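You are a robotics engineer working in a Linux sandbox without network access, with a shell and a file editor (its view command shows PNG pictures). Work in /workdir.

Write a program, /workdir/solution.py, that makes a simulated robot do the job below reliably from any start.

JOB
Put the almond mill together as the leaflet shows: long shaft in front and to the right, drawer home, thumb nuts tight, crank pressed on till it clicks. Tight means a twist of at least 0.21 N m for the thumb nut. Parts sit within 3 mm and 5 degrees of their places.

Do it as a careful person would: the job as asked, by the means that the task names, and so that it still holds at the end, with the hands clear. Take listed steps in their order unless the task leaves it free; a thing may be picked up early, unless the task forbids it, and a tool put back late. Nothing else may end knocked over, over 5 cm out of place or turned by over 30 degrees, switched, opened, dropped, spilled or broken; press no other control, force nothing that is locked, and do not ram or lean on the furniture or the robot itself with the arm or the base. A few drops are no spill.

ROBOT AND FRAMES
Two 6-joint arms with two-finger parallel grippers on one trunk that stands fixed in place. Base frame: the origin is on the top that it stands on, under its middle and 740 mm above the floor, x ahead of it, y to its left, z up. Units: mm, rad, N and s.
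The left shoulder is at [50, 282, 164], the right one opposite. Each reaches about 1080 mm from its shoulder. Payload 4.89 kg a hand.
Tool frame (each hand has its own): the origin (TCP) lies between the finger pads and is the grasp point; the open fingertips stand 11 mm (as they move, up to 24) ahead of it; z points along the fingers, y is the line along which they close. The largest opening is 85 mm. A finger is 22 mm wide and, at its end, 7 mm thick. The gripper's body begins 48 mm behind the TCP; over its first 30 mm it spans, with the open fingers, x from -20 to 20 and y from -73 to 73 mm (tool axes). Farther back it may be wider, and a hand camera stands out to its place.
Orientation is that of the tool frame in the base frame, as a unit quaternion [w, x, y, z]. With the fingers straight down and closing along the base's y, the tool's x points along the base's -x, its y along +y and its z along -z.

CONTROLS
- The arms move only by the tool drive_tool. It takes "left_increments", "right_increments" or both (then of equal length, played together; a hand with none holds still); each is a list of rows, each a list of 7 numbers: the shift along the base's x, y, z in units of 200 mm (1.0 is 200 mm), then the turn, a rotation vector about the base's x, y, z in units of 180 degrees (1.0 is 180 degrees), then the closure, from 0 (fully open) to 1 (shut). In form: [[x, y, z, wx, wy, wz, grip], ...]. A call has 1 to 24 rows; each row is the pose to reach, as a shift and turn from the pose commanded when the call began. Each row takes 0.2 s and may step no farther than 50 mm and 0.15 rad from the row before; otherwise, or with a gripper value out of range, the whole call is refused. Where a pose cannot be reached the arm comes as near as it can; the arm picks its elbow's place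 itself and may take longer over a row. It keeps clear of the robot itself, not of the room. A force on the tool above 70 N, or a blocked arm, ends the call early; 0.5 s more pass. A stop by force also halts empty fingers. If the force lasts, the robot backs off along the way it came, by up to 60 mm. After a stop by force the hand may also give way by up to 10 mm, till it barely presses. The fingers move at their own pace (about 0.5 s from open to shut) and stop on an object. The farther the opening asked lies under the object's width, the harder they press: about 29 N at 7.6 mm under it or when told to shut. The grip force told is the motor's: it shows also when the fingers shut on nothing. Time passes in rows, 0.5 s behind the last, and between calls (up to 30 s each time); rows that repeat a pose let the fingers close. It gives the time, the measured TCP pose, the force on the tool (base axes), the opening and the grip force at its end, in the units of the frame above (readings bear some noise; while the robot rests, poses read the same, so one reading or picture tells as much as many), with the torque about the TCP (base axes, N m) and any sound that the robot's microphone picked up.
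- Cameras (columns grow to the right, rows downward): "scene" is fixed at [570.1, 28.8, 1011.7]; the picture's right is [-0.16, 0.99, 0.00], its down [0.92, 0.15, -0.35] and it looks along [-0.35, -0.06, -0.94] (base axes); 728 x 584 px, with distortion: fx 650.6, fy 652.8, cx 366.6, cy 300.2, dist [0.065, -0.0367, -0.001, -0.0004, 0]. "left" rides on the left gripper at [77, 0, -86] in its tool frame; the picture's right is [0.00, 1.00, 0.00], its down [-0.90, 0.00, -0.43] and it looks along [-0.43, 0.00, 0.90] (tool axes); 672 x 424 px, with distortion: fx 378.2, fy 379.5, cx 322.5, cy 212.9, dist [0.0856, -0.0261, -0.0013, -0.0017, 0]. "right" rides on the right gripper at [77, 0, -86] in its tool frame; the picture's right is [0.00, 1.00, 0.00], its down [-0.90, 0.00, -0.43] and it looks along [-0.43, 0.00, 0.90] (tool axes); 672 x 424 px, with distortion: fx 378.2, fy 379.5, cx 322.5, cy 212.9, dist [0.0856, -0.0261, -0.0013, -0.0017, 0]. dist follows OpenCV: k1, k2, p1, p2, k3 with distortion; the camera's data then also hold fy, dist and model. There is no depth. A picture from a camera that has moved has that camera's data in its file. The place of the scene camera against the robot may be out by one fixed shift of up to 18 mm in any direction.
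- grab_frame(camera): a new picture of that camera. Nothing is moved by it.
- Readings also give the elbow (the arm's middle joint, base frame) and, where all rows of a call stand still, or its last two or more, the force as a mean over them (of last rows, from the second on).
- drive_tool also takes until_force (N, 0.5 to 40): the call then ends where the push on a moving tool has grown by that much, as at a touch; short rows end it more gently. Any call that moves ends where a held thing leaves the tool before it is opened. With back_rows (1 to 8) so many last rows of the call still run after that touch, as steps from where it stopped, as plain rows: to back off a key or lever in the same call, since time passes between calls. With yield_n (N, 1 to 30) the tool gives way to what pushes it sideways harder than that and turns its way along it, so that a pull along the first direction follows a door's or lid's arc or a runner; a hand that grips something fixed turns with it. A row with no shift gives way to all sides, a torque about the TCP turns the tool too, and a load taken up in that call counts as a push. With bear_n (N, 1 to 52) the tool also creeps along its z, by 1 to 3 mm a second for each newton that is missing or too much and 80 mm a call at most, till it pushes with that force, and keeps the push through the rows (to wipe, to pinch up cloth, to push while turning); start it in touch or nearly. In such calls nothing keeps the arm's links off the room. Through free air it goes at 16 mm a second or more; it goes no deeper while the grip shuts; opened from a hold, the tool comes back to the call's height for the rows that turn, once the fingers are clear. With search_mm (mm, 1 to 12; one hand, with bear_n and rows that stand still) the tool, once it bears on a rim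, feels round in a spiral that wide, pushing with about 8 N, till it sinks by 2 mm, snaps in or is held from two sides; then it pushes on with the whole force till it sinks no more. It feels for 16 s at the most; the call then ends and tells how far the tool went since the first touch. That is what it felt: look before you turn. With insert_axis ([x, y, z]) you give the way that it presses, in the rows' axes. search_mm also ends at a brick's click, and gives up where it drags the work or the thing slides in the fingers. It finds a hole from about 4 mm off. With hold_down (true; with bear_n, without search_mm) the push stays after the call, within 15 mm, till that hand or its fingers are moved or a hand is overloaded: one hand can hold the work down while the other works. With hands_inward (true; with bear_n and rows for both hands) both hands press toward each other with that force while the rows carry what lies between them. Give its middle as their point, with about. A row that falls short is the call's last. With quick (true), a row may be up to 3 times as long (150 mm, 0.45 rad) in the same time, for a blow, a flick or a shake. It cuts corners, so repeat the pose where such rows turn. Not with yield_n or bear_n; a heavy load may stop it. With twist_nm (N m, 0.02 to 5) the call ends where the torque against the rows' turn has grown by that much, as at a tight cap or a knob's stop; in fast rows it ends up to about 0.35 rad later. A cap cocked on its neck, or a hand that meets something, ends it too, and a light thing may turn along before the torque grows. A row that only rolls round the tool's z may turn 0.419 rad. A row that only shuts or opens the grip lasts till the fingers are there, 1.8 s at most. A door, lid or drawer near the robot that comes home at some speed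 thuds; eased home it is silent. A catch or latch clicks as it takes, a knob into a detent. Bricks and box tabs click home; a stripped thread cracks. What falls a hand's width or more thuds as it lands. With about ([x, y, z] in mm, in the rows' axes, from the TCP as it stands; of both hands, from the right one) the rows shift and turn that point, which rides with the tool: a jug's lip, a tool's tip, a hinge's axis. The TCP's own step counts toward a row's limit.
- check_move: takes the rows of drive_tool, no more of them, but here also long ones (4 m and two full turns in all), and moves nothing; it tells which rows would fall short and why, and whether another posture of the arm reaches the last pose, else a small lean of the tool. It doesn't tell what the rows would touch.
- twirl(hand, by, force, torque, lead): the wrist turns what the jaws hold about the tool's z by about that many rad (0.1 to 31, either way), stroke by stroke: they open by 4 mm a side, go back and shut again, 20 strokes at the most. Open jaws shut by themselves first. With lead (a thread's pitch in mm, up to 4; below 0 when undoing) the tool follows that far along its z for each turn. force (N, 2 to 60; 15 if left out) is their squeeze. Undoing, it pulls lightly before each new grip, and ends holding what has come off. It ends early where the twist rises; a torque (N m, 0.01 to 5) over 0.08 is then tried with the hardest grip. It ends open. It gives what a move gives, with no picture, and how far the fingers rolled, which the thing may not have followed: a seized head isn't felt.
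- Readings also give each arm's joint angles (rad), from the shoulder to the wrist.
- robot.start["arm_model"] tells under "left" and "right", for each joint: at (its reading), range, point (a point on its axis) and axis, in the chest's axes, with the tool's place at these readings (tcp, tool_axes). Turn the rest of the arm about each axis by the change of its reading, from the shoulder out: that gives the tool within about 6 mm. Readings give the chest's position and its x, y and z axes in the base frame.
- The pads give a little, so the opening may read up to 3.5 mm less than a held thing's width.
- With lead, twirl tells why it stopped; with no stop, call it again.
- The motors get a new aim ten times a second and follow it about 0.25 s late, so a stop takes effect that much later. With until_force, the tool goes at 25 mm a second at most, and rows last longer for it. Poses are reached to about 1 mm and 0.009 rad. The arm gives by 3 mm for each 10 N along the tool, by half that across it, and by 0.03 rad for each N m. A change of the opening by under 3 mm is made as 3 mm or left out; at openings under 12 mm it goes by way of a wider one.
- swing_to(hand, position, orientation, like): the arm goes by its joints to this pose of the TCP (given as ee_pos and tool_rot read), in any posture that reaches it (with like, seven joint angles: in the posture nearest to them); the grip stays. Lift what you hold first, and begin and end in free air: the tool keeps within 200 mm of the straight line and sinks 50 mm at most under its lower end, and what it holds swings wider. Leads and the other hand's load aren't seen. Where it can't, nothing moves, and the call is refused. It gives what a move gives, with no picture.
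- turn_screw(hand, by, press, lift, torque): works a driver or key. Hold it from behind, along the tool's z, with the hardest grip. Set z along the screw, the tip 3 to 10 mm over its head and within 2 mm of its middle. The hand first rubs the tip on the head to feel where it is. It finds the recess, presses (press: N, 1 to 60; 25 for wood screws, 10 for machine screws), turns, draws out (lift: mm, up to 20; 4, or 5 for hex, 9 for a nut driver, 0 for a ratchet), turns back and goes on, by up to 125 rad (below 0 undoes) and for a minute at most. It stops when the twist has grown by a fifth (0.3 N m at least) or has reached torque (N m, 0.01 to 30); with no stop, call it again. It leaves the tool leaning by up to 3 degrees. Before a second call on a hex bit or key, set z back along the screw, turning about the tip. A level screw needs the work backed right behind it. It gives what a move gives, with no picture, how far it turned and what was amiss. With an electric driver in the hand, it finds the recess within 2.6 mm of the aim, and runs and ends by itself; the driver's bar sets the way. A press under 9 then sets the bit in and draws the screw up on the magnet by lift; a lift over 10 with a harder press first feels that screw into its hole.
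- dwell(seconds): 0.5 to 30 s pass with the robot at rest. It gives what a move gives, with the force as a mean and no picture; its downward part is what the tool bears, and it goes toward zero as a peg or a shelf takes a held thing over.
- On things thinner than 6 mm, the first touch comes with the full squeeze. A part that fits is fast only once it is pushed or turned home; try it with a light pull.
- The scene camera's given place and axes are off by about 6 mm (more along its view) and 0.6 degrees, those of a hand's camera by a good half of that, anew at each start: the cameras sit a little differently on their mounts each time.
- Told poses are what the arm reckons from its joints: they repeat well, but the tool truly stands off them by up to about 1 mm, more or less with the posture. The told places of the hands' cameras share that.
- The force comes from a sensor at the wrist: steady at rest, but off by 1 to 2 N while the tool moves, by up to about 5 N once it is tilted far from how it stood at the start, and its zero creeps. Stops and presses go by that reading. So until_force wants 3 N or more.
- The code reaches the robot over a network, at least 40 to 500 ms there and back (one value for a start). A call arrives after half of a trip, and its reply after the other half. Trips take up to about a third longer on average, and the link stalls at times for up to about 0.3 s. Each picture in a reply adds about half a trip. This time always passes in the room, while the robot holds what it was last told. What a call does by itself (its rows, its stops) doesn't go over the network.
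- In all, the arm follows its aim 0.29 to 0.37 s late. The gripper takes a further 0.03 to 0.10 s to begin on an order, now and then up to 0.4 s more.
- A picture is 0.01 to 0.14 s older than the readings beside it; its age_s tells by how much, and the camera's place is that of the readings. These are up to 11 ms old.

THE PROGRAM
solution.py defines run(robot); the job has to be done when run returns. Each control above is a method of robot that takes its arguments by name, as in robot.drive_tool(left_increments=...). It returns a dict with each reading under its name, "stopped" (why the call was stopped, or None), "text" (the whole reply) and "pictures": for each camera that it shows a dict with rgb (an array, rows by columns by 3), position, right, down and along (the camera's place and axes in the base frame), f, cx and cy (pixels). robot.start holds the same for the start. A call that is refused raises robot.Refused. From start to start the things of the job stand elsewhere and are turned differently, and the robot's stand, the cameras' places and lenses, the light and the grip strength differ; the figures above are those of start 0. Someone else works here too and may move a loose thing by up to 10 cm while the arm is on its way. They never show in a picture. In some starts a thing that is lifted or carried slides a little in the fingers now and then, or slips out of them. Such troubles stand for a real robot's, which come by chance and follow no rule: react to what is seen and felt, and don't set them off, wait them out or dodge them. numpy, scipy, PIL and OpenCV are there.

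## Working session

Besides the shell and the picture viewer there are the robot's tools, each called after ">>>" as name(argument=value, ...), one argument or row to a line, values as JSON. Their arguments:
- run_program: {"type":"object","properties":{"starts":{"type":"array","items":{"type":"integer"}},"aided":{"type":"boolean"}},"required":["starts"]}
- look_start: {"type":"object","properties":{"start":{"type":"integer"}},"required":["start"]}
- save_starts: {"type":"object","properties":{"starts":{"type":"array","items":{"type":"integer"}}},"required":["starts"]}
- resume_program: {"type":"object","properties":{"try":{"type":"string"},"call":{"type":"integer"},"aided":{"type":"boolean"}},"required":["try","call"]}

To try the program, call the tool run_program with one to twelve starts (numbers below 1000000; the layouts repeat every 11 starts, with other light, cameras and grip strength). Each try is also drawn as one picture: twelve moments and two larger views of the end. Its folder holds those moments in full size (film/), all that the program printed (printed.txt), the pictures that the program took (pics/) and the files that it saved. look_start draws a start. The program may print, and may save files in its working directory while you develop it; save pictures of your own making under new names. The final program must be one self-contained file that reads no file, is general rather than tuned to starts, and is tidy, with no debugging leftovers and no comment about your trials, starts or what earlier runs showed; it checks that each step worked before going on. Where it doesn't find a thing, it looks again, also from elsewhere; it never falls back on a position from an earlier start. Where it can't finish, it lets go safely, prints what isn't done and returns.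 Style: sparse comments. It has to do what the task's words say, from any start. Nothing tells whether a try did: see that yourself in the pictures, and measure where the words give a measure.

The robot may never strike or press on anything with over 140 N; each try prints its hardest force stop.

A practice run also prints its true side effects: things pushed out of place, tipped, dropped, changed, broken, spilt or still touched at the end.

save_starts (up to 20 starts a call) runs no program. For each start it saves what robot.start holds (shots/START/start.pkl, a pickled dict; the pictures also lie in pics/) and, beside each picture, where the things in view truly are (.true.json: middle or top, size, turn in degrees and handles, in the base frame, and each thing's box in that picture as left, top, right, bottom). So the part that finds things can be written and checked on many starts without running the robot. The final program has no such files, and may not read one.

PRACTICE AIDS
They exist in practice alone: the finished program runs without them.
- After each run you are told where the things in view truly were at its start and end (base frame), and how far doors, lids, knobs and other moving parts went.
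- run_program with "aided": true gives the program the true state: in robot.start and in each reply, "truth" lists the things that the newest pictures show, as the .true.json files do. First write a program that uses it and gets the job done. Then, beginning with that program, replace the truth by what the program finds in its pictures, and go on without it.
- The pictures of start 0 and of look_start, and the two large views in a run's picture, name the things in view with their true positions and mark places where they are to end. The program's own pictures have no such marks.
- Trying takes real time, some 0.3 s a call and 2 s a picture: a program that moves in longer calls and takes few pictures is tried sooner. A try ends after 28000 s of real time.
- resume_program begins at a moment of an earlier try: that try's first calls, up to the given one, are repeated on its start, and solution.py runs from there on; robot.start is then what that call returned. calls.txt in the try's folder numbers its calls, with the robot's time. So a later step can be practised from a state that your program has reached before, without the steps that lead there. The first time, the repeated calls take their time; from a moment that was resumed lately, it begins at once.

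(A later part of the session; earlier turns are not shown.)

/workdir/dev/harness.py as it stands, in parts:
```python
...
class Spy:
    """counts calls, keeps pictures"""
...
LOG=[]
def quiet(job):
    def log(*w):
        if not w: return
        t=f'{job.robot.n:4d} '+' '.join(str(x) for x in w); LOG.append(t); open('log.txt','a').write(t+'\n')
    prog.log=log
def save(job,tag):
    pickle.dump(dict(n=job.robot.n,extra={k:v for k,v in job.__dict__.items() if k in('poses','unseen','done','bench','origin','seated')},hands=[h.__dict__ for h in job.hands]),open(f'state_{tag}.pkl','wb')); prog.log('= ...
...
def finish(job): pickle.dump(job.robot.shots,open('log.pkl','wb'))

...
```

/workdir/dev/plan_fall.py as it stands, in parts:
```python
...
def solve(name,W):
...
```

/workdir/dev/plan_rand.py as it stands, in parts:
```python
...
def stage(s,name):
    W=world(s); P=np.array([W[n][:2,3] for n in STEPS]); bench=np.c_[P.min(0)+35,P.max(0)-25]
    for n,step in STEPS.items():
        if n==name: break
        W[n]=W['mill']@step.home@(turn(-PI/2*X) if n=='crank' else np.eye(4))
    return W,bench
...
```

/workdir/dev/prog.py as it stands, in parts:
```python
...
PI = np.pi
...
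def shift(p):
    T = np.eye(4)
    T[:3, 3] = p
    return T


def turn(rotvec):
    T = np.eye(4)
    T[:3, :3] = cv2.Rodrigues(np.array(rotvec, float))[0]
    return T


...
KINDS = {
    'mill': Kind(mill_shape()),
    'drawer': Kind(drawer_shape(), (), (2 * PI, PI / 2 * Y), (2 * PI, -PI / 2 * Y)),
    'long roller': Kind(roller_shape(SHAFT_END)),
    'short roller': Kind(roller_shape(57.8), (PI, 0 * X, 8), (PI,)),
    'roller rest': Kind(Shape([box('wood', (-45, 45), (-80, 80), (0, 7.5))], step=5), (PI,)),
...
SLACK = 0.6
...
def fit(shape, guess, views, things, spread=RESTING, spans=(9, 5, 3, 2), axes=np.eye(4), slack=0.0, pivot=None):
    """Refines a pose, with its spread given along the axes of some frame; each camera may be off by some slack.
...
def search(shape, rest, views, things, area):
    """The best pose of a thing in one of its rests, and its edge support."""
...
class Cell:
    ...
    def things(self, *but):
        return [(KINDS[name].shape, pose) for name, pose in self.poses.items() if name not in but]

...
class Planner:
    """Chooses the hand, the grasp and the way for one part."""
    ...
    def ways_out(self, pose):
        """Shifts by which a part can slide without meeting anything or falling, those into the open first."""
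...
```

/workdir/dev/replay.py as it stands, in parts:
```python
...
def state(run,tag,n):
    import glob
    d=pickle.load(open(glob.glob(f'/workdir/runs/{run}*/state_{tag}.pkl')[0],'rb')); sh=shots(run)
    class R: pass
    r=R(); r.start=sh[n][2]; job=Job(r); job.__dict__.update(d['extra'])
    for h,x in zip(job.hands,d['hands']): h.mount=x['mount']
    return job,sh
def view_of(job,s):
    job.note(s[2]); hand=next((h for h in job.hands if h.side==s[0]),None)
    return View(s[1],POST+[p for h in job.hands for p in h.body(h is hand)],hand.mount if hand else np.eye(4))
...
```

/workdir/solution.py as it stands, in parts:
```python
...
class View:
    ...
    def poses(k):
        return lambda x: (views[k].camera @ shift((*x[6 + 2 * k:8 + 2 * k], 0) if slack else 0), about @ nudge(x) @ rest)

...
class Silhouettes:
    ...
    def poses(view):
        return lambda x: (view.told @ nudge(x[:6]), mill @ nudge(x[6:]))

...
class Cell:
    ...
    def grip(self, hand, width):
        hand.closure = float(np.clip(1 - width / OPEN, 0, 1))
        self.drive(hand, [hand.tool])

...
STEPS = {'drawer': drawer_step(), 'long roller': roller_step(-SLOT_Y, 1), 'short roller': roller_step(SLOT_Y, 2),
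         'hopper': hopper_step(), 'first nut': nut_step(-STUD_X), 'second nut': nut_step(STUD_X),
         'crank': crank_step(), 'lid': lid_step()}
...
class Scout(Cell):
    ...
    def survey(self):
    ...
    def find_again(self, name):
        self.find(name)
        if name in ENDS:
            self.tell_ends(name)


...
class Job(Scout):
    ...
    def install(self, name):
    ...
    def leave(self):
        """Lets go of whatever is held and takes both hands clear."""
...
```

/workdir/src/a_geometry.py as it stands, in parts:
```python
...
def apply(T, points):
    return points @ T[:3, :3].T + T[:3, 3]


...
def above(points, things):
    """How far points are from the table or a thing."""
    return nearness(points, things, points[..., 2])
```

```bash
cd /workdir && cat src/d_vision.py | sed -n 1,400p
```

```text
# ---------------------------------------------------------------- vision

CELL = 3.0
AREA = ((-60, 420), (-400, 400))
ALIKE = {stuff: group for group in (('red',), ('wood', 'brass'), ('steel', 'stone', 'black', 'paper')) for stuff in group}


def ramp(value, low, high):
    return np.clip((value - low) / (high - low), 0, 1)


def lookup(image, pixels, how=cv2.INTER_LINEAR, border=cv2.BORDER_CONSTANT):
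    pixels = pixels.astype(np.float32)
    return cv2.remap(image, pixels[..., 0], pixels[..., 1], how, borderMode=border)


class View:
    """One picture, its camera, and the parts of the robot that may block it."""

    def __init__(self, picture, blockers, mount=np.eye(4)):
        self.rgb = np.asarray(picture['rgb'])
        self.focal = np.array([picture['f'], picture.get('fy', picture['f'])])
        self.centre = np.array([picture['cx'], picture['cy']])
        self.lens = np.array(picture.get('dist', np.zeros(5)), float)
        self.told = frame(picture['position'], picture['right'], picture['down'], picture['along'])
        self.camera = self.told @ mount
        self.blockers = [(s, pose) for s, pose in blockers if s.distance(apply(inv(pose), self.told[None, :3, 3]))[0] > 10]
        self.smooth = cv2.GaussianBlur(self.rgb.astype(np.float32), (0, 0), 0.7)
        g = np.log(self.smooth + 20)
        self.tones = np.dstack([g.mean(2), 2 * (g[..., 0] - g[..., 2]), 2 * (g[..., 0] - g[..., 1])])
        self.stuff = None

    def pixel(self, points):
        """Pixels of points given in the camera's frame."""
        xy = np.clip(points[..., :2] / np.maximum(points[..., 2:], 1), -2, 2)
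        x, y = xy[..., 0], xy[..., 1]
        r = np.minimum(x * x + y * y, 2)
        k1, k2, p1, p2, k3 = self.lens
        d = 1 + r * (k1 + r * (k2 + r * k3))
        bent = [x * d + 2 * p1 * x * y + p2 * (r + 2 * x * x), y * d + p1 * (r + 2 * y * y) + 2 * p2 * x * y]
        return np.stack(bent, -1) * self.focal + self.centre

    def project(self, points):
        return self.pixel(apply(inv(self.camera), points))

    def inside(self, pixels):
        return np.all((pixels > 3) & (pixels < np.array(self.rgb.shape[1::-1]) - 4), axis=-1)

    def cover(self, things, stuffs=None):
        """A mask of the pixels that these things cover, or their solids of some stuffs."""
        mask = np.zeros(self.rgb.shape[:2], np.uint8)
        for shape, pose in things:
            corners = apply(inv(self.camera) @ pose, shape.corners)
            pixels, first = self.pixel(corners).round().astype(np.int32), 0
            for solid in shape.solids:
                own = slice(first, first + len(solid.corners))
                ahead, first = pixels[own][corners[own, 2] > 15], own.stop
                if len(ahead) > 2 and (stuffs is None or solid.stuff in stuffs):
                    cv2.fillConvexPoly(mask, cv2.convexHull(ahead), 1)
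        return mask

    def unblocked(self, things):
        return 1 - cv2.dilate(self.cover(self.blockers + things), np.ones((3, 3), np.uint8)).astype(np.float32)

    def stuffs(self):
        """How much each pixel looks like each material, judged against the colour of the table."""
        if self.stuff is None:
            g = np.log(self.smooth + 6)
            spots = self.project(np.array(list(product(range(-20, 360, 8), range(-400, 400, 8), [0])), float))
            u, v = spots[self.inside(spots)].astype(int).T
            table = g[v, u][self.unblocked([])[v, u] > 0]
            table = table if len(table) > 20 else g.reshape(-1, 3)
            blue = table[:, 2] - table[:, 0]
            g = g - np.median(table[blue >= np.percentile(blue, 65)], axis=0)
            light, warm, yellow = g.mean(2), g[..., 0] - g[..., 2], g[..., 1] - g[..., 2]
            grain = np.sqrt(cv2.GaussianBlur((light - cv2.GaussianBlur(light, (0, 0), 2)) ** 2, (0, 0), 2.5))
            red = ramp(warm - 2 * np.maximum(yellow, 0.12), 0.05, 0.25)
            grey = ramp(warm, 0.04, 0.12) * ramp(warm, 0.5, 0.35)
            self.stuff = {'red': red,
                          'wood': ramp(yellow, 0.24, 0.36) * ramp(yellow, 0.95, 0.7) * (1 - red),
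                          'brass': ramp(yellow, 0.55, 0.8),
                          'steel': grey * ramp(light, -1.3, -0.8),
                          'stone': grey * ramp(grain, 0.03, 0.055),
                          'black': ramp(warm, 0.5, 0.35) * ramp(light, -0.45, -0.8),
                          'paper': ramp(warm, 0.1, 0.2) * ramp(yellow, 0.35, 0.25) * ramp(light, -0.7, -0.3)}
        return self.stuff

    def edges_near(self, pixels, normals, span):
        """Offset along each normal, and strength, of the likeliest edge within span pixels."""
        steps = np.arange(-span - 1, span + 1.01, 0.5)
        line = pixels[:, None] + steps[:, None] * normals[:, None]
        along = normals[:, None, ::-1] * (1, -1)
        profile = np.mean([lookup(self.tones, line + k * along, cv2.INTER_CUBIC, cv2.BORDER_REPLICATE)
                           for k in (-1.5, 0, 1.5)], axis=0)
        slope = norm(profile[:, 2:] - profile[:, :-2], axis=2)
        before, here, after, steps = slope[:, :-2], slope[:, 1:-1], slope[:, 2:], steps[2:-2]
        peak = (here >= before) & (here > after)
        best = np.arange(len(pixels)), np.argmax(peak * np.sqrt(here) * np.exp(-(steps / span) ** 2), axis=1)
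        fine = 0.25 * (before - after)[best] / np.minimum((before - 2 * here + after)[best], -1e-6)
        return (steps[best[1]] + fine) * peak[best], (here * peak)[best]

    def snap(self, pixels, normals, weight, span):
        """The shift of up to span pixels that lays an outline best on the picture's edges."""
        shifts = np.array(list(product(np.arange(-span, span + 1), repeat=2)))
        some = slice(None, None, len(pixels) // 150 + 1)
        spots, normals = pixels[some, None] + shifts, normals[some, None]
        slope = norm(lookup(self.tones, spots + normals) - lookup(self.tones, spots - normals), axis=2)
        score = weight[some] @ (slope / (slope + 0.15))
        return shifts[np.argmax(score * np.exp(-0.1 * (shifts ** 2).sum(1) / span ** 2))]

    def shows(self, shape, pose, things):
        match = self.match(shape, self.camera, pose, self.blockers + things, 2)
        return match is not None and len(match[0]) > 24

    def match(self, shape, camera, pose, others, span):
        """Pairs the visible outline of a shape with edges: points, normals, pixels found, weights."""
        eye = apply(inv(pose), camera[:3, 3])
        points, along = shape.outline(eye)
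        seen = inv(camera) @ pose
        keep = self.inside(self.pixel(apply(seen, points))) & (apply(seen, points)[:, 2] > 20)
        points, along = points[keep], along[keep]
        keep = ~shape.hides(eye, points)
        for other, where in others:
            T = inv(where) @ pose
            keep[keep] = ~other.hides(apply(T, eye), apply(T, points[keep]), slack=-1.0)
        points, along = points[keep], along[keep]
        if len(points) < 8:
            return None
        pixels = self.pixel(apply(seen, points))
        tangents = self.pixel(apply(seen, points + 0.1 * along)) - pixels
        normals = unit(tangents)[:, ::-1] * (-1, 1)
        length = norm(tangents, axis=1)
        weight = ramp(length, 0, 0.5 * length.max())
        if span > 4:
            pixels = pixels + self.snap(pixels, normals, weight, span)
        offset, strength = self.edges_near(pixels, normals, min(span, 4))
        return points, normals, pixels + offset[:, None] * normals, weight * ramp(strength, 0.015, 0.1)


def align(sights, spread, spans=(9, 5, 3, 2), start=None):
    """Fits parameters x, each within about its spread of 0, so that shapes lie on the pictures' edges.

    A sight is (view, shape, poses, others), where poses(x) gives the poses of camera and shape.
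    Returns x and, for each sight, how many outline points are in view and how many lie on an edge.
    """
    spread = np.array(spread, float)
    x = np.zeros(len(spread)) if start is None else np.array(start, float)
    for span in spans:
        found = [view.match(shape, *poses(x), others, span) for view, shape, poses, others in sights]
        if not any(found):
            return x, np.zeros((len(sights), 2))

        def misses(x):
            out = []
            for (view, _, poses, _), m in zip(sights, found):
                if m:
                    camera, pose = poses(x)
                    out.append(((view.pixel(apply(inv(camera) @ pose, m[0])) - m[2]) * m[1]).sum(1))
            return np.concatenate(out)

        weight = np.concatenate([m[3] * min(1, 80 / len(m[3])) for m in found if m])
        miss = misses(x)
        slope = np.array([(misses(x + 1e-3 * step) - miss) * 1e3 for step in np.diag(spread)]).T
        change = np.zeros(len(x))
        for _ in range(10):
            w = weight / (1 + ((miss + slope @ change) / (0.25 * span)) ** 2)
            change = -np.linalg.solve(slope.T @ (slope * w[:, None]) + np.eye(len(x)), slope.T @ (w * miss) + x / spread)
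        x = x + change * spread
    close = np.abs(miss + slope @ change) < 1.0
    counts, at = [], 0
    for m in found:
        n = len(m[3]) if m else 0
        counts.append((n, (close[at:at + n] * ramp(m[3], 0, 0.4)).sum() if m else 0))
        at += n
    return x, np.array(counts, float)


SLACK = 0.6
RESTING, TUMBLED = (15, 15, 0.01, 1e-4, 1e-4, 0.3), (6, 6, 6, 0.3, 0.3, 0.3)


def fit(shape, guess, views, things, spread=RESTING, spans=(9, 5, 3, 2), axes=np.eye(4), slack=0.0, pivot=None):
    """Refines a pose, with its spread given along the axes of some frame; each camera may be off by some slack.

    Returns the pose and the share of its visible outline that lies on edges.
    """
    about = axes.copy()
    about[:3, 3] = apply(guess, shape.middle) if pivot is None else pivot
    rest = inv(about) @ guess

    def poses(k):
        return lambda x: (views[k].camera @ shift((*x[6 + 2 * k:8 + 2 * k], 0) if slack else 0), about @ nudge(x) @ rest)

    sights = [(view, shape, poses(k), view.blockers + things) for k, view in enumerate(views)]
    x, counts = align(sights, np.r_[spread, [slack] * (2 * len(views) if slack else 0)], spans)
    return about @ nudge(x) @ rest, counts[:, 1].sum() / (counts[:, 0].sum() + 8)


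def follow(shape, pose, pinch, view, things, before):
    """A held part's pose and its support, which was higher before if the part has slid or swung about the pinch."""
    def moved(move, spread=(3, 0.4, 3, 0.02, 0.08, 0.02), spans=(18, 9, 5, 3, 2, 2)):
        new, support = fit(shape, pinch @ move @ inv(pinch) @ pose, [view], things, spread, spans, pinch, pivot=pinch[:3, 3])
        return support - np.dot(gap(pinch, new @ inv(pose) @ pinch), (0.015, 0.2)), new, support

    best = moved(np.eye(4), (0.5, 0.5, 0.5, 0.01, 0.02, 0.01), (5, 3, 2, 2))
    slides = [shift(far * pinch[2, :3] * (-1, 0, -1)) for far in range(0, 12, 3)]
    swings = [turn(angle * Y) for angle in np.radians(range(-70, 71, 10))]
    for share, moves in ((0.9, slides), (0.8, swings)):
        if best[2] < share * before:
            best = max([best, *map(moved, moves)], key=lambda f: f[0])
    return best[1:]


def colour_search(rest, views, things, area, count):
    """The likeliest poses of a thing in one of its rests by its colours alone, with their scores."""
    extent = norm(rest.around, axis=1).max()
    cell = CELL * (3 if extent > 200 else 1)
    pad = int(extent / cell) + 3
    xs, ys = (np.arange(low - pad * cell, high + pad * cell, cell) for low, high in area)
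    grid = np.stack(np.meshgrid(xs, ys, [0], indexing='ij'), -1)[:, :, 0]
    masks = [v.unblocked(things) for v in views]
    stacks = [np.dstack([m * v.stuffs()[s] for s in rest.faces] + [m]) for v, m in zip(views, masks)]
    planes = {}

    def plane(height):
        level = round(height / (2 * cell))
        if level not in planes:
            total = sum(lookup(s, v.project(grid + level * 2 * cell * Z)) for v, s in zip(views, stacks))
            planes[level] = np.moveaxis(total[..., :-1] / (total[..., -1:] + 0.3), -1, 0).copy()
        return planes[level]

    def mean(points, channel, yaw):
        total = 0
        for x, y, z in apply(turn(yaw * Z), points):
            i, j = pad + round(x / cell), pad + round(y / cell)
            total = total + plane(z)[channel, i:i + len(xs) - 2 * pad, j:j + len(ys) - 2 * pad]
        return total / len(points)

    def rate(yaw):
        main, *others = (mean(points, channel, yaw) for channel, points in enumerate(rest.faces.values()))
        return (main - 0.6 * mean(rest.around, 0, yaw)) * (0.4 + 0.6 * others[0] if others else 1)

    angles = np.arange(0, max(rest.period - 0.01, 0.01), PI / 24)
    score = np.array([rate(yaw) for yaw in angles])
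    peaks = np.argwhere((score == maximum_filter(score, 5, mode=('wrap', 'nearest', 'nearest'))) & (score > 0.1))
    peaks = sorted(map(tuple, peaks), key=lambda p: -score[p])[:count]
    return [(shift((xs[pad + i], ys[pad + j], 0)) @ turn(angles[k] * Z) @ rest.pose, score[k, i, j]) for k, i, j in peaks]


def search(shape, rest, views, things, area):
    """The best pose of a thing in one of its rests, and its edge support."""
    best, support, score = None, 0, 0
    for guess, colour in colour_search(rest, views, things, area, 5):
        if colour > max(0.7 * score, 0.2):
            pose, share = fit(shape, guess, views, things, slack=SLACK)
            if colour * share > score * support:
                best, support, score = pose, share, colour
    return best, support


class Silhouettes:
    """Lays a thing's silhouette on the pixels that have its colours and belong to no known thing."""

    def __init__(self, kind, views, things):
        self.shape, self.views, self.things, self.gains = kind.shape, views, things, []
        for view in views:
            like = [view.stuffs()[stuff] * (1 - view.cover(things, ALIKE[stuff])) for stuff in kind.rests[0].faces]
            gain = 2 * np.max(like, axis=0) - 1
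            self.gains.append(view.unblocked([]) * np.where(gain < 0, 0.3 + 0.7 * view.unblocked(things), 1) * gain)

    def gain(self, pose):
        return sum(gain[view.cover([(self.shape, pose)]) > 0].sum() for view, gain in zip(self.views, self.gains))

    def centred(self, middle, rotation):
        return shift(middle) @ rotation @ shift(-self.shape.middle)

    def climb(self, pose, sizes, freedoms=range(6)):
        best = self.gain(pose)
        for size, k, sign in product(sizes, freedoms, (1, -1)):
            step = sign * size * np.eye(6)[k] * np.repeat((self.shape.radius / 2, 1), 3)
            while True:
                trial = self.centred(apply(pose, self.shape.middle) + step[:3], turn(step[3:]) @ turn(rotvec(pose)))
                if (score := self.gain(trial)) <= best:
                    break
                pose, best = trial, score
        return pose

    def best(self, poses, count):
        return sorted(poses, key=lambda pose: -self.gain(pose))[:count]

    def middles(self, area, count):
        """The places, on the table or on other things, where the colours stand out most."""
        cell = self.shape.radius / 5
        grid = np.stack(np.meshgrid(*(np.arange(low, high, cell) for low, high in (*area, (cell, 230))), indexing='ij'), -1)
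        total = sum(lookup(gain, view.project(grid.reshape(len(grid), -1, 3))) for view, gain in zip(self.views, self.gains))
        total = np.maximum(total.reshape(grid.shape[:3]), 0) ** 2
        total = gaussian_filter(total, 1.3) - gaussian_filter(total, 5)
        peaks = (total == maximum_filter(total, 5)) & (total > 0.05)
        places = grid[peaks][np.argsort(-total[peaks])]
        return places[np.abs(above(places, self.things)) < self.shape.radius][:count]


def search_mill(views):
    """The mill is too tall and hollow for a view from above, so it is found by its silhouette."""
    kind, level = KINDS['mill'], (0, 1, 5)
    shades = Silhouettes(kind, views, [])
    rough = [shades.climb(shades.centred(apply(pose, kind.shape.middle), yaw), (0.17,), level)
             for pose, _ in colour_search(kind.rests[0], views, [], AREA, 1) for yaw in yaws(12)]
    fits = [fit(kind.shape, shades.climb(pose, (0.1, 0.05, 0.025), level), views, []) for pose in shades.best(rough, 3)]
    return max(fits, key=lambda f: f[1], default=(None, 0))


def search_fallen(kind, views, things, area, guesses):
    """The best pose of a thing that may lie any way up and on other things, and its edge support."""
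    found = [search(kind.shape, rest, views, things, area) for rest in kind.rests]
    if max(support for _, support in found) < 0.75:
        shades = Silhouettes(kind, views, things)
        ways = [yaw @ turn(tilt * axis) for yaw in yaws(12) for axis in (X, Y) for tilt in np.arange(-2, 3) * PI / 4]
        middles = [*shades.middles(area, 3), *(apply(guess, kind.shape.middle) for guess in guesses)]
        poses = [shades.centred(middle, way) for middle in middles for way in ways]
        for count, sizes in ((30, (0.3,)), (12, (0.2, 0.1))):
            poses = [shades.climb(pose, sizes) for pose in shades.best(poses, count)]

        def settle(guess, *wide):
            pose, support = fit(kind.shape, guess, views, things, TUMBLED, (*wide, 9, 5, 4, 3, 2, 2), slack=SLACK)
            lies = -4 < above(apply(pose, kind.points), things).min() < 8 and (shades.gain(pose) > 0 or support > 0.6)
            return (pose, 0.85 * support) if lies else (None, 0)

        found += [settle(guess) for guess in poses + guesses + [pose for pose, _ in found if pose is not None]]
        found += [settle(guess, 20, 14) for guess in guesses]
        best = max(found, key=lambda f: f[1])[0]
        found += [] if best is None else [settle(best @ turn(PI * Z))]
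    return max(found, key=lambda f: f[1])


def search_leaflet(mill, views):
    """The leaflet stands behind the mill and faces the same way."""
    area = [(c - 200, c + 200) for c in apply(mill, 280 * Y)[:2]]
    found = colour_search(KINDS['leaflet'].rests[0], views, [(KINDS['mill'].shape, mill)], area, 20)
    return next((pose for pose, score in found if score > 0.4 and gap(pose, mill)[1] < 0.5), None)


def long_shaft(roller, views, things):
    """The support for a long shaft at the right end of a roller, by its colour and its edges."""
    if above(apply(roller, LONG_END.corners), things).min() < -3:
        return 0
    spine, steel = apply(roller, np.outer(np.linspace(68, SHAFT_END - 4, 12), X)), []
    for view in views:
        pixels = view.project(spine)
        seen = view.inside(pixels)
        for shape, pose in view.blockers + things:
            seen &= ~shape.hides(apply(inv(pose), view.camera[:3, 3]), apply(inv(pose), spine), -1)
        steel.extend(lookup(cv2.blur(view.stuffs()['steel'], (5, 5)), pixels[None])[0, seen])
    edges = fit(LONG_END, roller, views, things, (1.5, 1.5, 0.7, 1e-4, 1e-4, 0.03), (4, 3, 2), slack=SLACK)[1]
    return np.sqrt(edges * sum(steel) / (len(steel) + 2))


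def brass_knob(drawer, views, _):
    """The support for a knob at the front end of the drawer."""
    masks = [view.cover([(KNOB, drawer)]) * view.unblocked([]) for view in views]
    return 2 * max((view.stuffs()['brass'] * mask).sum() / (mask.sum() + 20) for view, mask in zip(views, masks))


def calibrate(views, tool, mill):
    """A hand camera's true mount and the mill's pose, from pictures of the mill; tool is the pose at the last one."""
    def poses(view):
        return lambda x: (view.told @ nudge(x[:6]), mill @ nudge(x[6:]))

    sights = [(view, KINDS['mill'].shape, poses(view), view.blockers) for view in views]
    spread = (2.5, 2.5, 5, 0.006, 0.006, 0.006, 10, 10, 0.1, 1e-4, 1e-4, 0.1)
    x = align(sights, spread, (20, 12, 8, 6, 4, 3, 2, 2))[0]
    mount, last = nudge(x[:6]), views[-1]
    offset = align([(last, OPEN_PADS, lambda d: (last.told @ shift(d) @ mount, tool), [])], (1, 1, 1), (8, 5, 3, 2))[0]
    return shift(offset) @ mount, mill @ nudge(x[6:])
```

```bash
cd /workdir && ls runs/064_start117/pics/*.png | xargs -n1 basename | tr '\n' ' '; echo; cat runs/064_start117/pics/482_right.json; echo; cat dev/mock.py | head -60
```

```text
000_left.png 000_right.png 000_scene.png 004_left.png 005_right.png 008_left.png 009_right.png 010_scene.png 013_left.png 016_left.png 020_left.png 024_right.png 027_right.png 031_right.png 034_right.png 040_left.png 043_left.png 048_left.png 053_left.png 055_left.png 072_left.png 074_left.png 077_left.png 083_right.png 087_right.png 091_right.png 093_right.png 100_right.png 102_right.png 105_right.png 108_right.png 113_right.png 118_right.png 120_right.png 127_right.png 132_left.png 134_left.png 138_left.png 142_left.png 147_left.png 149_left.png 156_left.png 158_left.png 160_left.png 165_right.png 169_right.png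 174_right.png 176_right.png 179_right.png 183_right.png 187_right.png 196_right.png 200_right.png 204_right.png 207_right.png 211_right.png 216_right.png 223_right.png 324_right.png 328_left.png 330_left.png 334_right.png 338_right.png 343_right.png 345_right.png 348_right.png 350_right.png 353_right.png 355_right.png 357_right.png 359_right.png 361_right.png 363_right.png 366_right.png 368_right.png 370_right.png 372_right.png 374_right.png 376_right.png 379_right.png 381_right.png 383_right.png 385_right.png 387_right.png 389_right.png 391_right.png 395_right.png 397_right.png 400_right.png 402_right.png 404_right.png 406_right.png 410_right.png 412_right.png 415_right.png 417_right.png 419_right.png 421_right.png 424_right.png 427_right.png 430_right.png 432_right.png 434_right.png 436_right.png 439_right.png 441_right.png 445_right.png 447_right.png 449_right.png 451_right.png 453_right.png 455_right.png 457_right.png 459_right.png 462_right.png 464_right.png 466_right.png 468_right.png 470_right.png 472_right.png 474_right.png 476_right.png 478_right.png 482_right.png 
{"position": [32.2, -43.6, 170.7], "right": [-0.4136, 0.901, -0.1311], "down": [0.7466, 0.418, 0.5177], "along": [0.5212, 0.1163, -0.8455], "f": 378.2, "cx": 322.5, "cy": 212.9, "fy": 379.5, "dist": [0.0856, -0.0261, -0.0013, -0.0017, 0], "model": "radial", "age_s": 0.024}
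import sys; sys.path.insert(0,'/workdir/dev')
from data import *
class Mock:
    Refused=RuntimeError
    def __init__(s,start):
        s.start=pickle.load(open(f'/workdir/shots/{start}/start.pkl','rb')); s.r={k:v for k,v in s.start.items() if k not in('pictures','truth')}; s.r['stopped']=None; s.rows=0; s.calls=0
    def drive_tool(s,**a):
        s.calls+=1
        for h in INWARD:
            rows=a.get(h+'_increments')
            if not rows: continue
            assert len(rows)<=24
            T0=tool_of(s.r,h); P=T0
            for r in rows:
                T=turn(np.array(r[3:6])*PI)@T0; T[:3,3]=T0[:3,3]+200*np.array(r[:3]); d,an=gap(P,T); assert d<=50 and an<=.15,(d,an); P=T; s.rows+=1
            q=reach(h,P); s.r=dict(s.r); s.r[h+'_ee_pos']=P[:3,3]; s.r[h+'_tool_rot']=np.roll(Rotation.from_matrix(P[:3,:3]).as_quat(),1); s.r[h+'_joint angles']=np.insert(q,2,0); s.r[h+'_gripper_width']=max(85*(1-rows[-1][6]),3)
        return s.r
MILLS=pickle.load(open('/workdir/dev/mills.pkl','rb'))
def world(s):
    T=truth(s); T['first nut']=T.pop('nut 1'); T['second nut']=T.pop('nut 2'); T['mill']=MILLS[s%11]; return T
_w=world
def world(s):
    T=_w(s)
    if 'leaflet' not in T: T['leaflet']=shift((-172,0,0))@turn(PI/2*Z)
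    return T
```

```bash
cd /workdir && python3 -c "
from PIL import Image
fs=['472_right','474_right','476_right','478_right','482_right','470_right']
W=Image.new('RGB',(672*2,424*3))
for k,f in enumerate(fs): W.paste(Image.open(f'runs/064_start117/pics/{f}.png').convert('RGB'),(672*(k%2),424*(k//2)))
W.save('/tmp/m117.png')"
```

```text
(no output)
```

View /tmp/m117.png

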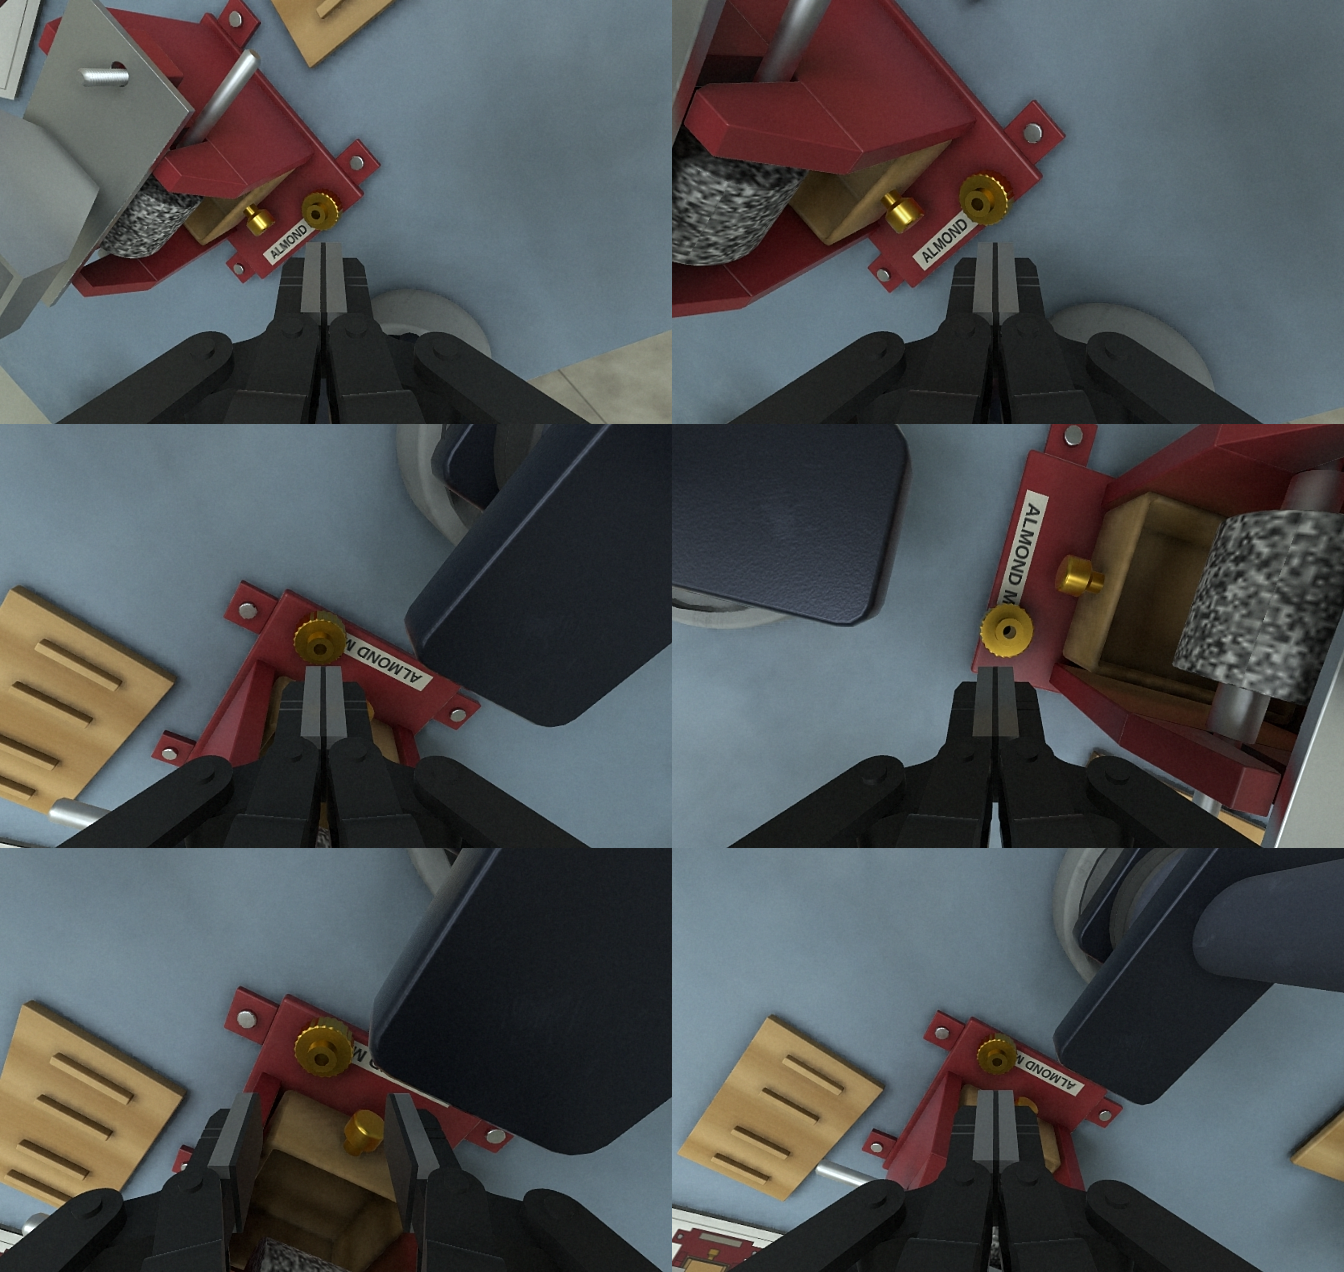

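```bash
cd /workdir && cat > dev/case117.py <<'EOF'
import sys; sys.path.insert(0,'/workdir/dev')
from plan_fall import *
W,_=stage(7,'second nut')
for dx,dy,dz in ((0,0,0),(0,0,1.5),(0,0,-1.5),(2,0,0),(-2,0,0),(0,2,0),(0,-2,0),(0,0,-4),(0,0,4),(0,0,6)):
    W,_=stage(7,'second nut')
    pose=shift((127+dx,-22+dy,8+16.6+dz))@turn(PI*X)
    W['second nut']=pose
    pl=Planner('second nut',W,hands,[])
    print((dx,dy,dz),'ways out',[o.round()[:2] for o in pl.ways_out(pose)[:3]],end=' ')
    t=time.time(); print(solve('second nut',W),round(time.time()-t),flush=True)
EOF
OMP_NUM_THREADS=1 timeout 560 python3 dev/case117.py
```

```text
(0, 0, 0) ways out [array([-46., -19.]), array([-42., -17.]), array([-35., -35.])] (True, 'drag [-46. -19.] r3.9 t55 | l r4.6 t45 ->[178. 221.] tip85 w28 | l r5.0 t15 s75 w28 | ') 98
(0, 0, 1.5) ways out [array([-46., -19.]), array([-35., -35.]), array([-42., -17.])] (True, 'drag [-46. -19.] r4.0 t55 | l r5.0 t45 ->[178. 221.] tip85 w28 | l r5.0 t15 s75 w28 | ') 175
(0, 0, -1.5) ways out [array([-46., -19.]), array([-42., -17.]), array([-37., -15.])] (True, 'drag [-46. -19.] r3.9 t55 | l r3.9 t45 ->[178. 221.] tip85 w28 | l r5.0 t15 s75 w28 | ') 163
```

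```bash
cd /workdir && cat > dev/driver_r117.py <<'EOF'
import sys; sys.path.insert(0,'/workdir/dev')
from harness import *
def run(robot):
    job=Job(Spy(robot,432)); quiet(job)
    prog.print=lambda *a:(print(*a),prog.log('PRINT',*a))
    prog.TRIES=5
    for h in job.hands: h.closure=1.0 if h.width<1 else 1-h.width/85
    try:
        for h in job.hands: job.grip(h,85)
        job.find=lambda n:None; job.tell_ends=lambda *n:None
        job.survey(); del job.find, job.tell_ends
        for n in ('drawer','long roller','short roller','hopper','first nut'):
            job.poses[n]=job.poses['mill']@STEPS[n].home; job.done.append(n)
        job.grip(job.hands[1],0)
        job.poses['second nut']=shift((135,-30,8))
        job.find_again('second nut')
        save(job,'pre')
        job.install('second nut')
    finally:
        job.leave(); finish(job); print('\n'.join(l[:170] for l in LOG if '  mill' not in l and '  held' not in l and 'stroke' not in l and 'pull' not in l))
EOF
cp dev/driver_r117.py solution.py
```

```text
(no output)
```

>>> resume_program(
  try="064_start117",
  call=432,
)

```text
start 117: the program crashed; ended at 1398 s after 98 calls; force stops 0; side effects: none; picture: runs/065_start117/film.png
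truly, at the start (base frame, mm): flour drawer middle [61.0, 141.0, 21.0], turned -58.0 degrees; short shaft roller middle [311.0, -146.0, 30.0], turned -10.0 degrees; long shaft roller middle [224.0, -153.0, 30.0], turned 5.0 degrees; mill hopper middle [281.0, 166.0, 28.0], turned -63.0 degrees; hopper lid middle [44.0, 260.0, 17.0], turned 97.0 degrees; thumb nut middle [52.0, -66.0, 9.0], turned 72.0 degrees; thumb nut middle [116.0, -118.0, 9.0], turned 142.0 degrees; mill crank middle [125.0, -297.0, 9.0], turned 13.0 degrees; leaflet middle [498.0, -49.0, 133.0], turned -85.0 degrees; roller rest middle [270.0, -138.0, 7.0], turned -101.0 degrees
truly, at the end (base frame, mm): flour drawer middle [204.0, 11.0, 29.0], turned -91.0 degrees; short shaft roller middle [237.0, 10.0, 98.0], turned 0.0 degrees; long shaft roller middle [193.0, -13.0, 98.0], turned 1.0 degrees; mill hopper middle [215.0, 9.0, 153.0], turned 90.0 degrees; hopper lid middle [44.0, 260.0, 17.0], turned 97.0 degrees; thumb nut middle [127.0, -22.0, 17.0], turned 142.0 degrees; thumb nut middle [215.0, 78.0, 137.0], turned 110.0 degrees; roller rest middle [270.0, -138.0, 7.0], turned -101.0 degrees; leaflet middle [498.0, -49.0, 133.0], turned -85.0 degrees; gun barrel middle [280.0, -580.0, 45.0], turned -90.0 degrees; round nozzle middle [175.0, -524.0, 22.0], turned -90.0 degrees; nozzle block middle [175.0, -560.0, 11.0], turned -90.0 degrees; star nozzle middle [175.0, -596.0, 22.0], turned -90.0 degrees
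77429900997774
 451 mount left [-4.1   1.51  0.98] mill [213.9    8.99   0.01]
 459 mount right [-0.33  3.23  0.72] mill [214.23   9.68   0.  ]
 459 search drawer (array([ 298.14, -148.75,    0.  ]), -101) 0.27
 459 search short roller (array([ 402.48, -119.69,   30.  ]), 78) 0.12
 459 search long roller (array([ 402.48, -119.69,   30.  ]), 78) 0.12
 459 search hopper (array([ -30.34, -123.17,   -0.  ]), 1) 0.17
 459 search lid (array([ 42.16, 258.16,   0.  ]), 98) 0.78
 459 search roller rest (array([ 268.71, -139.68,    0.  ]), 79) 0.95
 459 search crank (array([  87.05, -275.64,    9.  ]), -77) 0.8
 459 search first nut (array([125.17, -24.29,   0.  ]), 0) 0.63
 459 search second nut None 0
 466 spot second nut [135.  -30.   16.3] 3 (array([128.3 , -23.35,  10.72]), 42, -0.0) 0.65
 473 spot second nut [128.3  -23.35  10.72] 3 (array([127.48, -22.93,  10.36]), 17, 0.4) 0.58
 473 == state pre call 473 t 1183.3
 473 choose None -0.5
 473 PRINT Trying again: no hand has room.
 479 spot second nut [127.48 -22.93  10.36] 3 (array([126.72, -22.34,   8.61]), 4, -0.1) 0.66
 486 spot second nut [126.72 -22.34   8.61] 3 (array([126.33, -22.36,   8.95]), 3, 0.3) 0.59
 486 choose None -0.5
 486 PRINT Trying again: no hand has room.
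 493 spot second nut [126.33 -22.36   8.95] 3 (array([126.58, -21.85,   8.49]), 3, -0.2) 0.68
 501 spot second nut [126.58 -21.85   8.49] 3 (array([126.13, -22.28,   9.33]), 3, 0.7) 0.63
 501 choose None -0.5
 501 PRINT Trying again: no hand has room.
 508 spot second nut [126.13 -22.28   9.33] 3 (array([126.08, -22.44,   9.26]), 5, 0.4) 0.65
 515 spot second nut [126.08 -22.44   9.26] 3 (array([126.22, -22.03,   9.43]), 4, 0.7) 0.62
 515 choose None -0.5
 515 PRINT Trying again: no hand has room.
 522 spot second nut [126.22 -22.03   9.43] 3 (array([126.23, -22.26,   8.56]), 6, -0.4) 0.66
 529 spot second nut [126.23 -22.26   8.56] 3 (array([126.22, -22.51,   9.3 ]), 4, 0.6) 0.61
 529 choose None -0.5
 529 PRINT Trying again: no hand has room.
Traceback (most recent call last):
  File "solution.py", line 18, in run
    job.install('second nut')
    ~~~~~~~~~~~^^^^^^^^^^^^^^
  File "/workdir/dev/prog.py", line 1949, in install
    raise Failed(f'the {name} could not be put in')
prog.Failed: the second nut could not be put in
```

```bash
cd /workdir && cp dev/solution_safe.py solution.py
```

```text
(no output)
```

```bash
cd /workdir && cp -r src /tmp/src_ctx11 && ls -t dev/*.py | head -40 | xargs -n1 basename | tr '\n' ' '; echo; grep -n "def above" -A16 src/a_geometry.py; grep -n "def nearness" -A14 src/a_geometry.py; cat dev/shots.py; ls runs/065_start117; grep -l "search_fallen" dev/*.py
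```

```text
driver_r117.py case117.py prog.py solution_safe.py driver_r2.py plan_side.py driver_tumble.py rest_eval.py driver_r107.py driver_r98.py spot_eval.py pulls.py ends_eval.py driver_twist.py driver_resume.py plan_fall.py driver_inject.py routes.py harness.py holds.py driver_plain.py probe3.py probe2.py probe.py final.py plan_rand.py plan_all.py t_rests.py ed.py t_fallen.py exp_drop.py replay.py shots.py trouble.py plan_crank.py exp_crank.py exp1.py data.py mock.py t_detect.py 
251:def above(points, things):
252-    """How far points are from the table or a thing."""
253-    return nearness(points, things, points[..., 2])
254-
255-
240:def nearness(points, things, limit):
241-    """How far points are from the nearest of these posed shapes, up to a limit."""
242-    room = np.zeros(points.shape[:-1]) + limit
243-    for shape, pose in things:
244-        local = apply(inv(pose), points)
245-        near = np.maximum(shape.low - local, local - shape.high).max(-1) < room
246-        if near.any():
247-            room[near] = np.minimum(room[near], shape.distance(local[near]))
248-    return room
249-
250-
251-def above(points, things):
252-    """How far points are from the table or a thing."""
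253-    return nearness(points, things, points[..., 2])
254-
import sys; sys.path.insert(0,'/workdir/dev')
from harness import *
from PIL import Image, ImageDraw
from mont import mont
def shots(run): return {s[3]:s for s in pickle.load(open(__import__('glob').glob(f'/workdir/runs/{run}*/log.pkl')[0],'rb'))}
def lab(s):
    im=Image.fromarray(s[1]['rgb']); ImageDraw.Draw(im).text((3,3),f'{s[3]} {s[0]}',fill=(255,255,0)); return im
if __name__=='__main__':
    ims=[]
    for a in sys.argv[2:]:
        run,ks=a.split(':'); sh=shots(run); ims+=[lab(sh[min(sh,key=lambda n:abs(n-int(k)))]) for k in ks.split(',')]
    mont(ims,'/tmp/a.png',**eval(sys.argv[1]))
calls.txt
film
film.png
log.pkl
log.txt
pics
printed.txt
solution.py
state_pre.pkl
dev/prog.py
dev/solution_safe.py
dev/spot_eval.py
dev/t_fallen.py
```

```bash
cd /workdir && cat dev/spot_eval.py; echo -----; cat dev/rest_eval.py; echo ----; cat dev/t_fallen.py; grep -h " spot " runs/*/log.txt | wc -l; grep -l " spot " runs/*/log.txt | tr '\n' ' '
```

```text
import sys; sys.path.insert(0,'/workdir/dev')
from replay import *
import glob,re,time
part=int(sys.argv[1]); k=0
for d in sorted(sum((glob.glob(f'/workdir/runs/{p}*') for p in sys.argv[2:]),[]),reverse=True):
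    run=d.split('/')[-1]; L=open(d+'/log.txt').read().splitlines(); tag=None; prev=''
    for l in L:
        if '== state' in l: tag=l.split()[3]
        m=re.match(r'\s*(\d+) spot (.*?) \[(.*?)\] (\d) (.*)',l)
        if m and tag and ('Trying' in prev):
            k+=1
            if k%2==part:
                n,name,target=int(m[1]),m[2],np.array(m[3].split(),float)
                job,sh=state(run,tag,n); views=[view_of(job,sh[i]) for i in [i for i in sorted(sh) if i<=n][-3:]]
                seat=job.poses['mill']@STEPS[name].seats[0]; kind=KINDS[name.replace('long','short')]
                g=[shift(target)@turn(rotvec(job.poses[name]))@shift(-kind.shape.middle)]+[seat]*bool(norm(seat[:3,3]-target)<162)
                t=time.time(); p,s=search_fallen(kind,views,job.things(name),[(c-162,c+162) for c in target[:2]],g)
                print(run,name,len(g),'old',re.sub(r'\s+',' ',m[5]).replace('array',''),'new',None if p is None else (apply(p,kind.shape.middle).round(),round(np.degrees(tipping(p)))),round(s,2),f'{time.time()-t:.0f}s',flush=True)
        if 'extra' not in l: prev=l
-----
import sys; sys.path.insert(0,'/workdir/dev')
from replay import *
import glob,re,time
part=int(sys.argv[1]); k=0
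for d in sorted(sum((glob.glob(f'/workdir/runs/{p}*') for p in sys.argv[2:]),[]),reverse=True):
    if not os.path.exists(d+'/log.txt') or not os.path.exists(d+'/log.pkl'): continue
    run=d.split('/')[-1]; L=open(d+'/log.txt').read().splitlines(); tag=None; last=None
    for l in L:
        if '== state' in l: tag=l.split()[3]
        m=re.match(r'\s*(\d+) spot (.*?) \[(.*?)\] (\d) (.*)',l)
        if m and tag and m[2] in('drawer','lid','hopper','crank') and m[5].split()[-1]!='0' and float(m[5].split()[-1])>0.25:
            k+=1
            if k%2==part:
                n,name,target=int(m[1]),m[2],np.array(m[3].split(),float)
                try: job,sh=state(run,tag,n)
                except Exception as e: continue
                views=[view_of(job,sh[i]) for i in [i for i in sorted(sh) if i<=n][-3:]]; kind=KINDS[name]
                f=[search(kind.shape,r,views,job.things(name),[(c-162,c+162) for c in target[:2]]) for r in kind.rests]
                print(run,n,name,'old',re.sub(r'\s+',' ',m[5]).replace('array',''),'new',[round(float(s),2) for _,s in f],flush=True)
----
from replay import *
from data import overlay
import time
ims=[]
for s in eval(sys.argv[1]):
    run=f'027_start{s}'; rec=pickle.load(open(f'/workdir/runs/{run}/drops.pkl','rb'))
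    job,sh=state(run,'survey',rec[0]['calls'][0])
    for r in rec:
        name=r['name']; views=[view_of(job,sh[n]) for n in r['calls'][:int(sys.argv[2])]]; t=time.time()
        area=[(c-160,c+160) for c in r['last'][:2,3]]; kind=KINDS[name]
        up,col,sup=search(kind,views,job.things(name),area); t1=time.time()
        pose,support=search_fallen(kind,views,job.things(name),area)
        print(s,name,'upright',None if up is None else up[:3,3].round(),round(col,2),round(sup,2),'| any',None if pose is None else (apply(pose,kind.shape.middle).round(),'tilt',round(np.degrees(np.arccos(pose[2,2]))),'low',round(apply(pose,kind.shape.corners)[:,2].min(),1)),round(support,2),'%.1f %.1fs'%(t1-t,time.time()-t1),flush=True)
        if pose is None or support<.35: job.poses.pop(name); continue
        job.poses[name]=pose
424
runs/028_start1/log.txt runs/028_start3/log.txt runs/028_start6/log.txt runs/028_start9/log.txt runs/032_start1/log.txt runs/033_start34/log.txt runs/033_start35/log.txt runs/033_start36/log.txt runs/033_start37/log.txt runs/033_start38/log.txt runs/033_start39/log.txt runs/033_start41/log.txt runs/033_start42/log.txt runs/033_start44/log.txt runs/044_start45/log.txt runs/044_start46/log.txt runs/044_start47/log.txt runs/044_start49/log.txt runs/044_start50/log.txt runs/044_start52/log.txt runs/044_start53/log.txt runs/044_start54/log.txt runs/044_start55/log.txt runs/046_start56/log.txt runs/046_start58/log.txt runs/046_start60/log.txt runs/046_start61/log.txt runs/046_start62/log.txt runs/046_start63/log.txt runs/046_start64/log.txt runs/046_start66/log.txt runs/047_start23/log.txt runs/047_start25/log.txt runs/047_start28/log.txt runs/047_start30/log.txt runs/047_start32/log.txt runs/047_start33/log.txt runs/048_start23/log.txt runs/049_start28/log.txt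 runs/050_start30/log.txt runs/051_start30/log.txt runs/052_start30/log.txt runs/053_start70/log.txt runs/053_start71/log.txt runs/053_start72/log.txt runs/053_start74/log.txt runs/053_start75/log.txt runs/053_start76/log.txt runs/055_start78/log.txt runs/055_start81/log.txt runs/055_start82/log.txt runs/055_start83/log.txt runs/055_start85/log.txt runs/055_start86/log.txt runs/055_start87/log.txt runs/056_start89/log.txt runs/056_start90/log.txt runs/056_start91/log.txt runs/056_start92/log.txt runs/056_start93/log.txt runs/056_start94/log.txt runs/056_start96/log.txt runs/056_start97/log.txt runs/056_start98/log.txt runs/056_start99/log.txt runs/058_start98/log.txt runs/060_start107/log.txt runs/061_start22/log.txt runs/061_start23/log.txt runs/061_start24/log.txt runs/061_start25/log.txt runs/061_start26/log.txt runs/061_start27/log.txt runs/061_start28/log.txt runs/061_start29/log.txt runs/061_start30/log.txt runs/062_start107/log.txt runs/063_start30/log.txt runs/065_start117/log.txt 
```

```bash
cd /workdir && cat > dev/t117.py <<'EOF'
import sys; sys.path.insert(0,'/workdir/dev')
from replay import *
import time
job,sh=state('065_start117','pre',466); name='second nut'; kind=KINDS[name]; things=job.things(name)
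for n in (466,473,479,486,493,501,508,515):
    views=[view_of(job,sh[i]) for i in [i for i in sorted(sh) if i<=n][-3:]]
    area=[(c-110,c+110) for c in (127,-22)]
    out=[]
    for r in kind.rests:
        p,s=search(kind.shape,r,views,things,area)
        if p is None: out.append('None'); continue
        skin=apply(p,kind.shape.skin(4)); d=above(skin,things).min()
        q,t=fit(kind.shape,shift(8*Z)@p,views,things,slack=SLACK)
        out.append(f'{s:.2f} d{d:.1f} up {t:.2f} {apply(q,kind.shape.middle).round()[:2]}')
    print(n,' | '.join(out),flush=True)
EOF
OMP_NUM_THREADS=1 timeout 300 python3 dev/t117.py; grep -n "def skin" -B2 -A12 src/a_geometry.py; grep -n "def lowest" -A6 src/a_geometry.py; grep -n "def distance" -A10 src/a_geometry.py
```

```text
466 None | None | 0.66 d-3.5 up 0.56 [128. -24.] | 0.62 d-3.6 up 0.51 [119. -25.]
473 0.38 d-1.7 up 0.33 [119. -18.] | 0.37 d0.0 up 0.37 [120. -18.] | 0.59 d-3.5 up 0.60 [129. -23.] | 0.51 d-3.6 up 0.48 [122. -24.]
479 None | None | None | 0.58 d-3.6 up 0.56 [121. -25.]
486 0.37 d-1.7 up 0.44 [116. -24.] | 0.41 d0.0 up 0.39 [119. -21.] | 0.55 d-3.5 up 0.53 [129. -21.] | 0.48 d-3.6 up 0.56 [120. -22.]
493 None | None | 0.70 d-3.5 up 0.58 [128. -25.] | 0.57 d-3.6 up 0.48 [122. -24.]
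501 0.31 d-1.7 up 0.48 [124. -23.] | 0.40 d-0.0 up 0.35 [117. -22.] | 0.58 d-3.5 up 0.53 [127. -24.] | 0.57 d-3.6 up 0.41 [122. -21.]
508 None | None | None | 0.62 d-3.6 up 0.55 [121. -24.]
515 0.37 d-1.7 up 0.22 [121. -22.] | 0.36 d0.0 up 0.32 [119. -20.] | 0.49 d-3.5 up 0.51 [129. -22.] | 0.54 d-3.6 up 0.47 [121. -25.]
183-        return np.min([s.distance(points) for s in self.solids], axis=0)
184-
185:    def skin(self, step):
186-        """Points spread over the corners and edges."""
187-        return np.concatenate([self.corners] + [p for s in self.solids for p, _ in s.edges(step)])
188-
189-    def outline(self, eye):
190-        if self.sharp is None:
191-            points, along = joined(e for s in self.solids for e in s.edges(self.step))
192-            u, v = across(along)
193-            a = (np.arange(24)[:, None, None] + 0.37) * PI / 12
194-            solid = (self.distance(points + 0.4 * (np.cos(a) * u + np.sin(a) * v)) < 0).sum(0)
195-            keep = (np.abs(solid - 12) > 1) & (solid < 22)
196-            self.sharp = [(points[keep], along[keep])]
197-            for centre, axis, radius in self.holes:
219:    def lowest(self, pose):
220-        return apply(pose, self.corners)[:, 2].min()
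221-
222-    def plan(self, pose, count):
223-        """Points seen from above: on each kind of stuff, and on the table just around the shape."""
224-        corners = apply(pose, self.corners)[:, :2]
225-        xy = np.random.default_rng(0).uniform(corners.min(0) - 12, corners.max(0) + 12, (4000, 2))
109:    def distance(self, points):
110-        beyond = points @ self.planes[:, :3].T + self.planes[:, 3]
111-        outside = np.maximum(self.corners.min(0) - points, points - self.corners.max(0))
112-        deepest = beyond.max(-1)
113-        return np.where(deepest > 0, np.maximum(deepest, norm(np.maximum(outside, 0), axis=-1)), deepest)
114-
115-    def edges(self, step):
116-        on = np.abs(self.corners @ self.planes[:, :3].T + self.planes[:, 3]) < 1e-4
117-        for i, j in combinations(range(len(self.corners)), 2):
118-            d = self.corners[j] - self.corners[i]
119-            n = int(norm(d) / step + 0.4)
--
136:    def distance(self, points):
137-        h = (points - self.a) @ self.axis
138-        side = norm(points - self.a - h[..., None] * self.axis, axis=-1) - self.radius
139-        end = np.maximum(-h, h - self.length)
140-        return np.where((side > 0) & (end > 0), np.hypot(side, end), np.maximum(side, end))
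141-
142-    def edges(self, step):
143-        out, along = ring(self.axis, max(12, int(2 * PI * self.radius / step)))
144-        for k in self.rims:
145-            yield (self.a, self.b)[k] + self.radius * out, along
146-
--
182:    def distance(self, points):
183-        return np.min([s.distance(points) for s in self.solids], axis=0)
184-
185-    def skin(self, step):
186-        """Points spread over the corners and edges."""
187-        return np.concatenate([self.corners] + [p for s in self.solids for p, _ in s.edges(step)])
188-
189-    def outline(self, eye):
190-        if self.sharp is None:
191-            points, along = joined(e for s in self.solids for e in s.edges(self.step))
192-            u, v = across(along)
```

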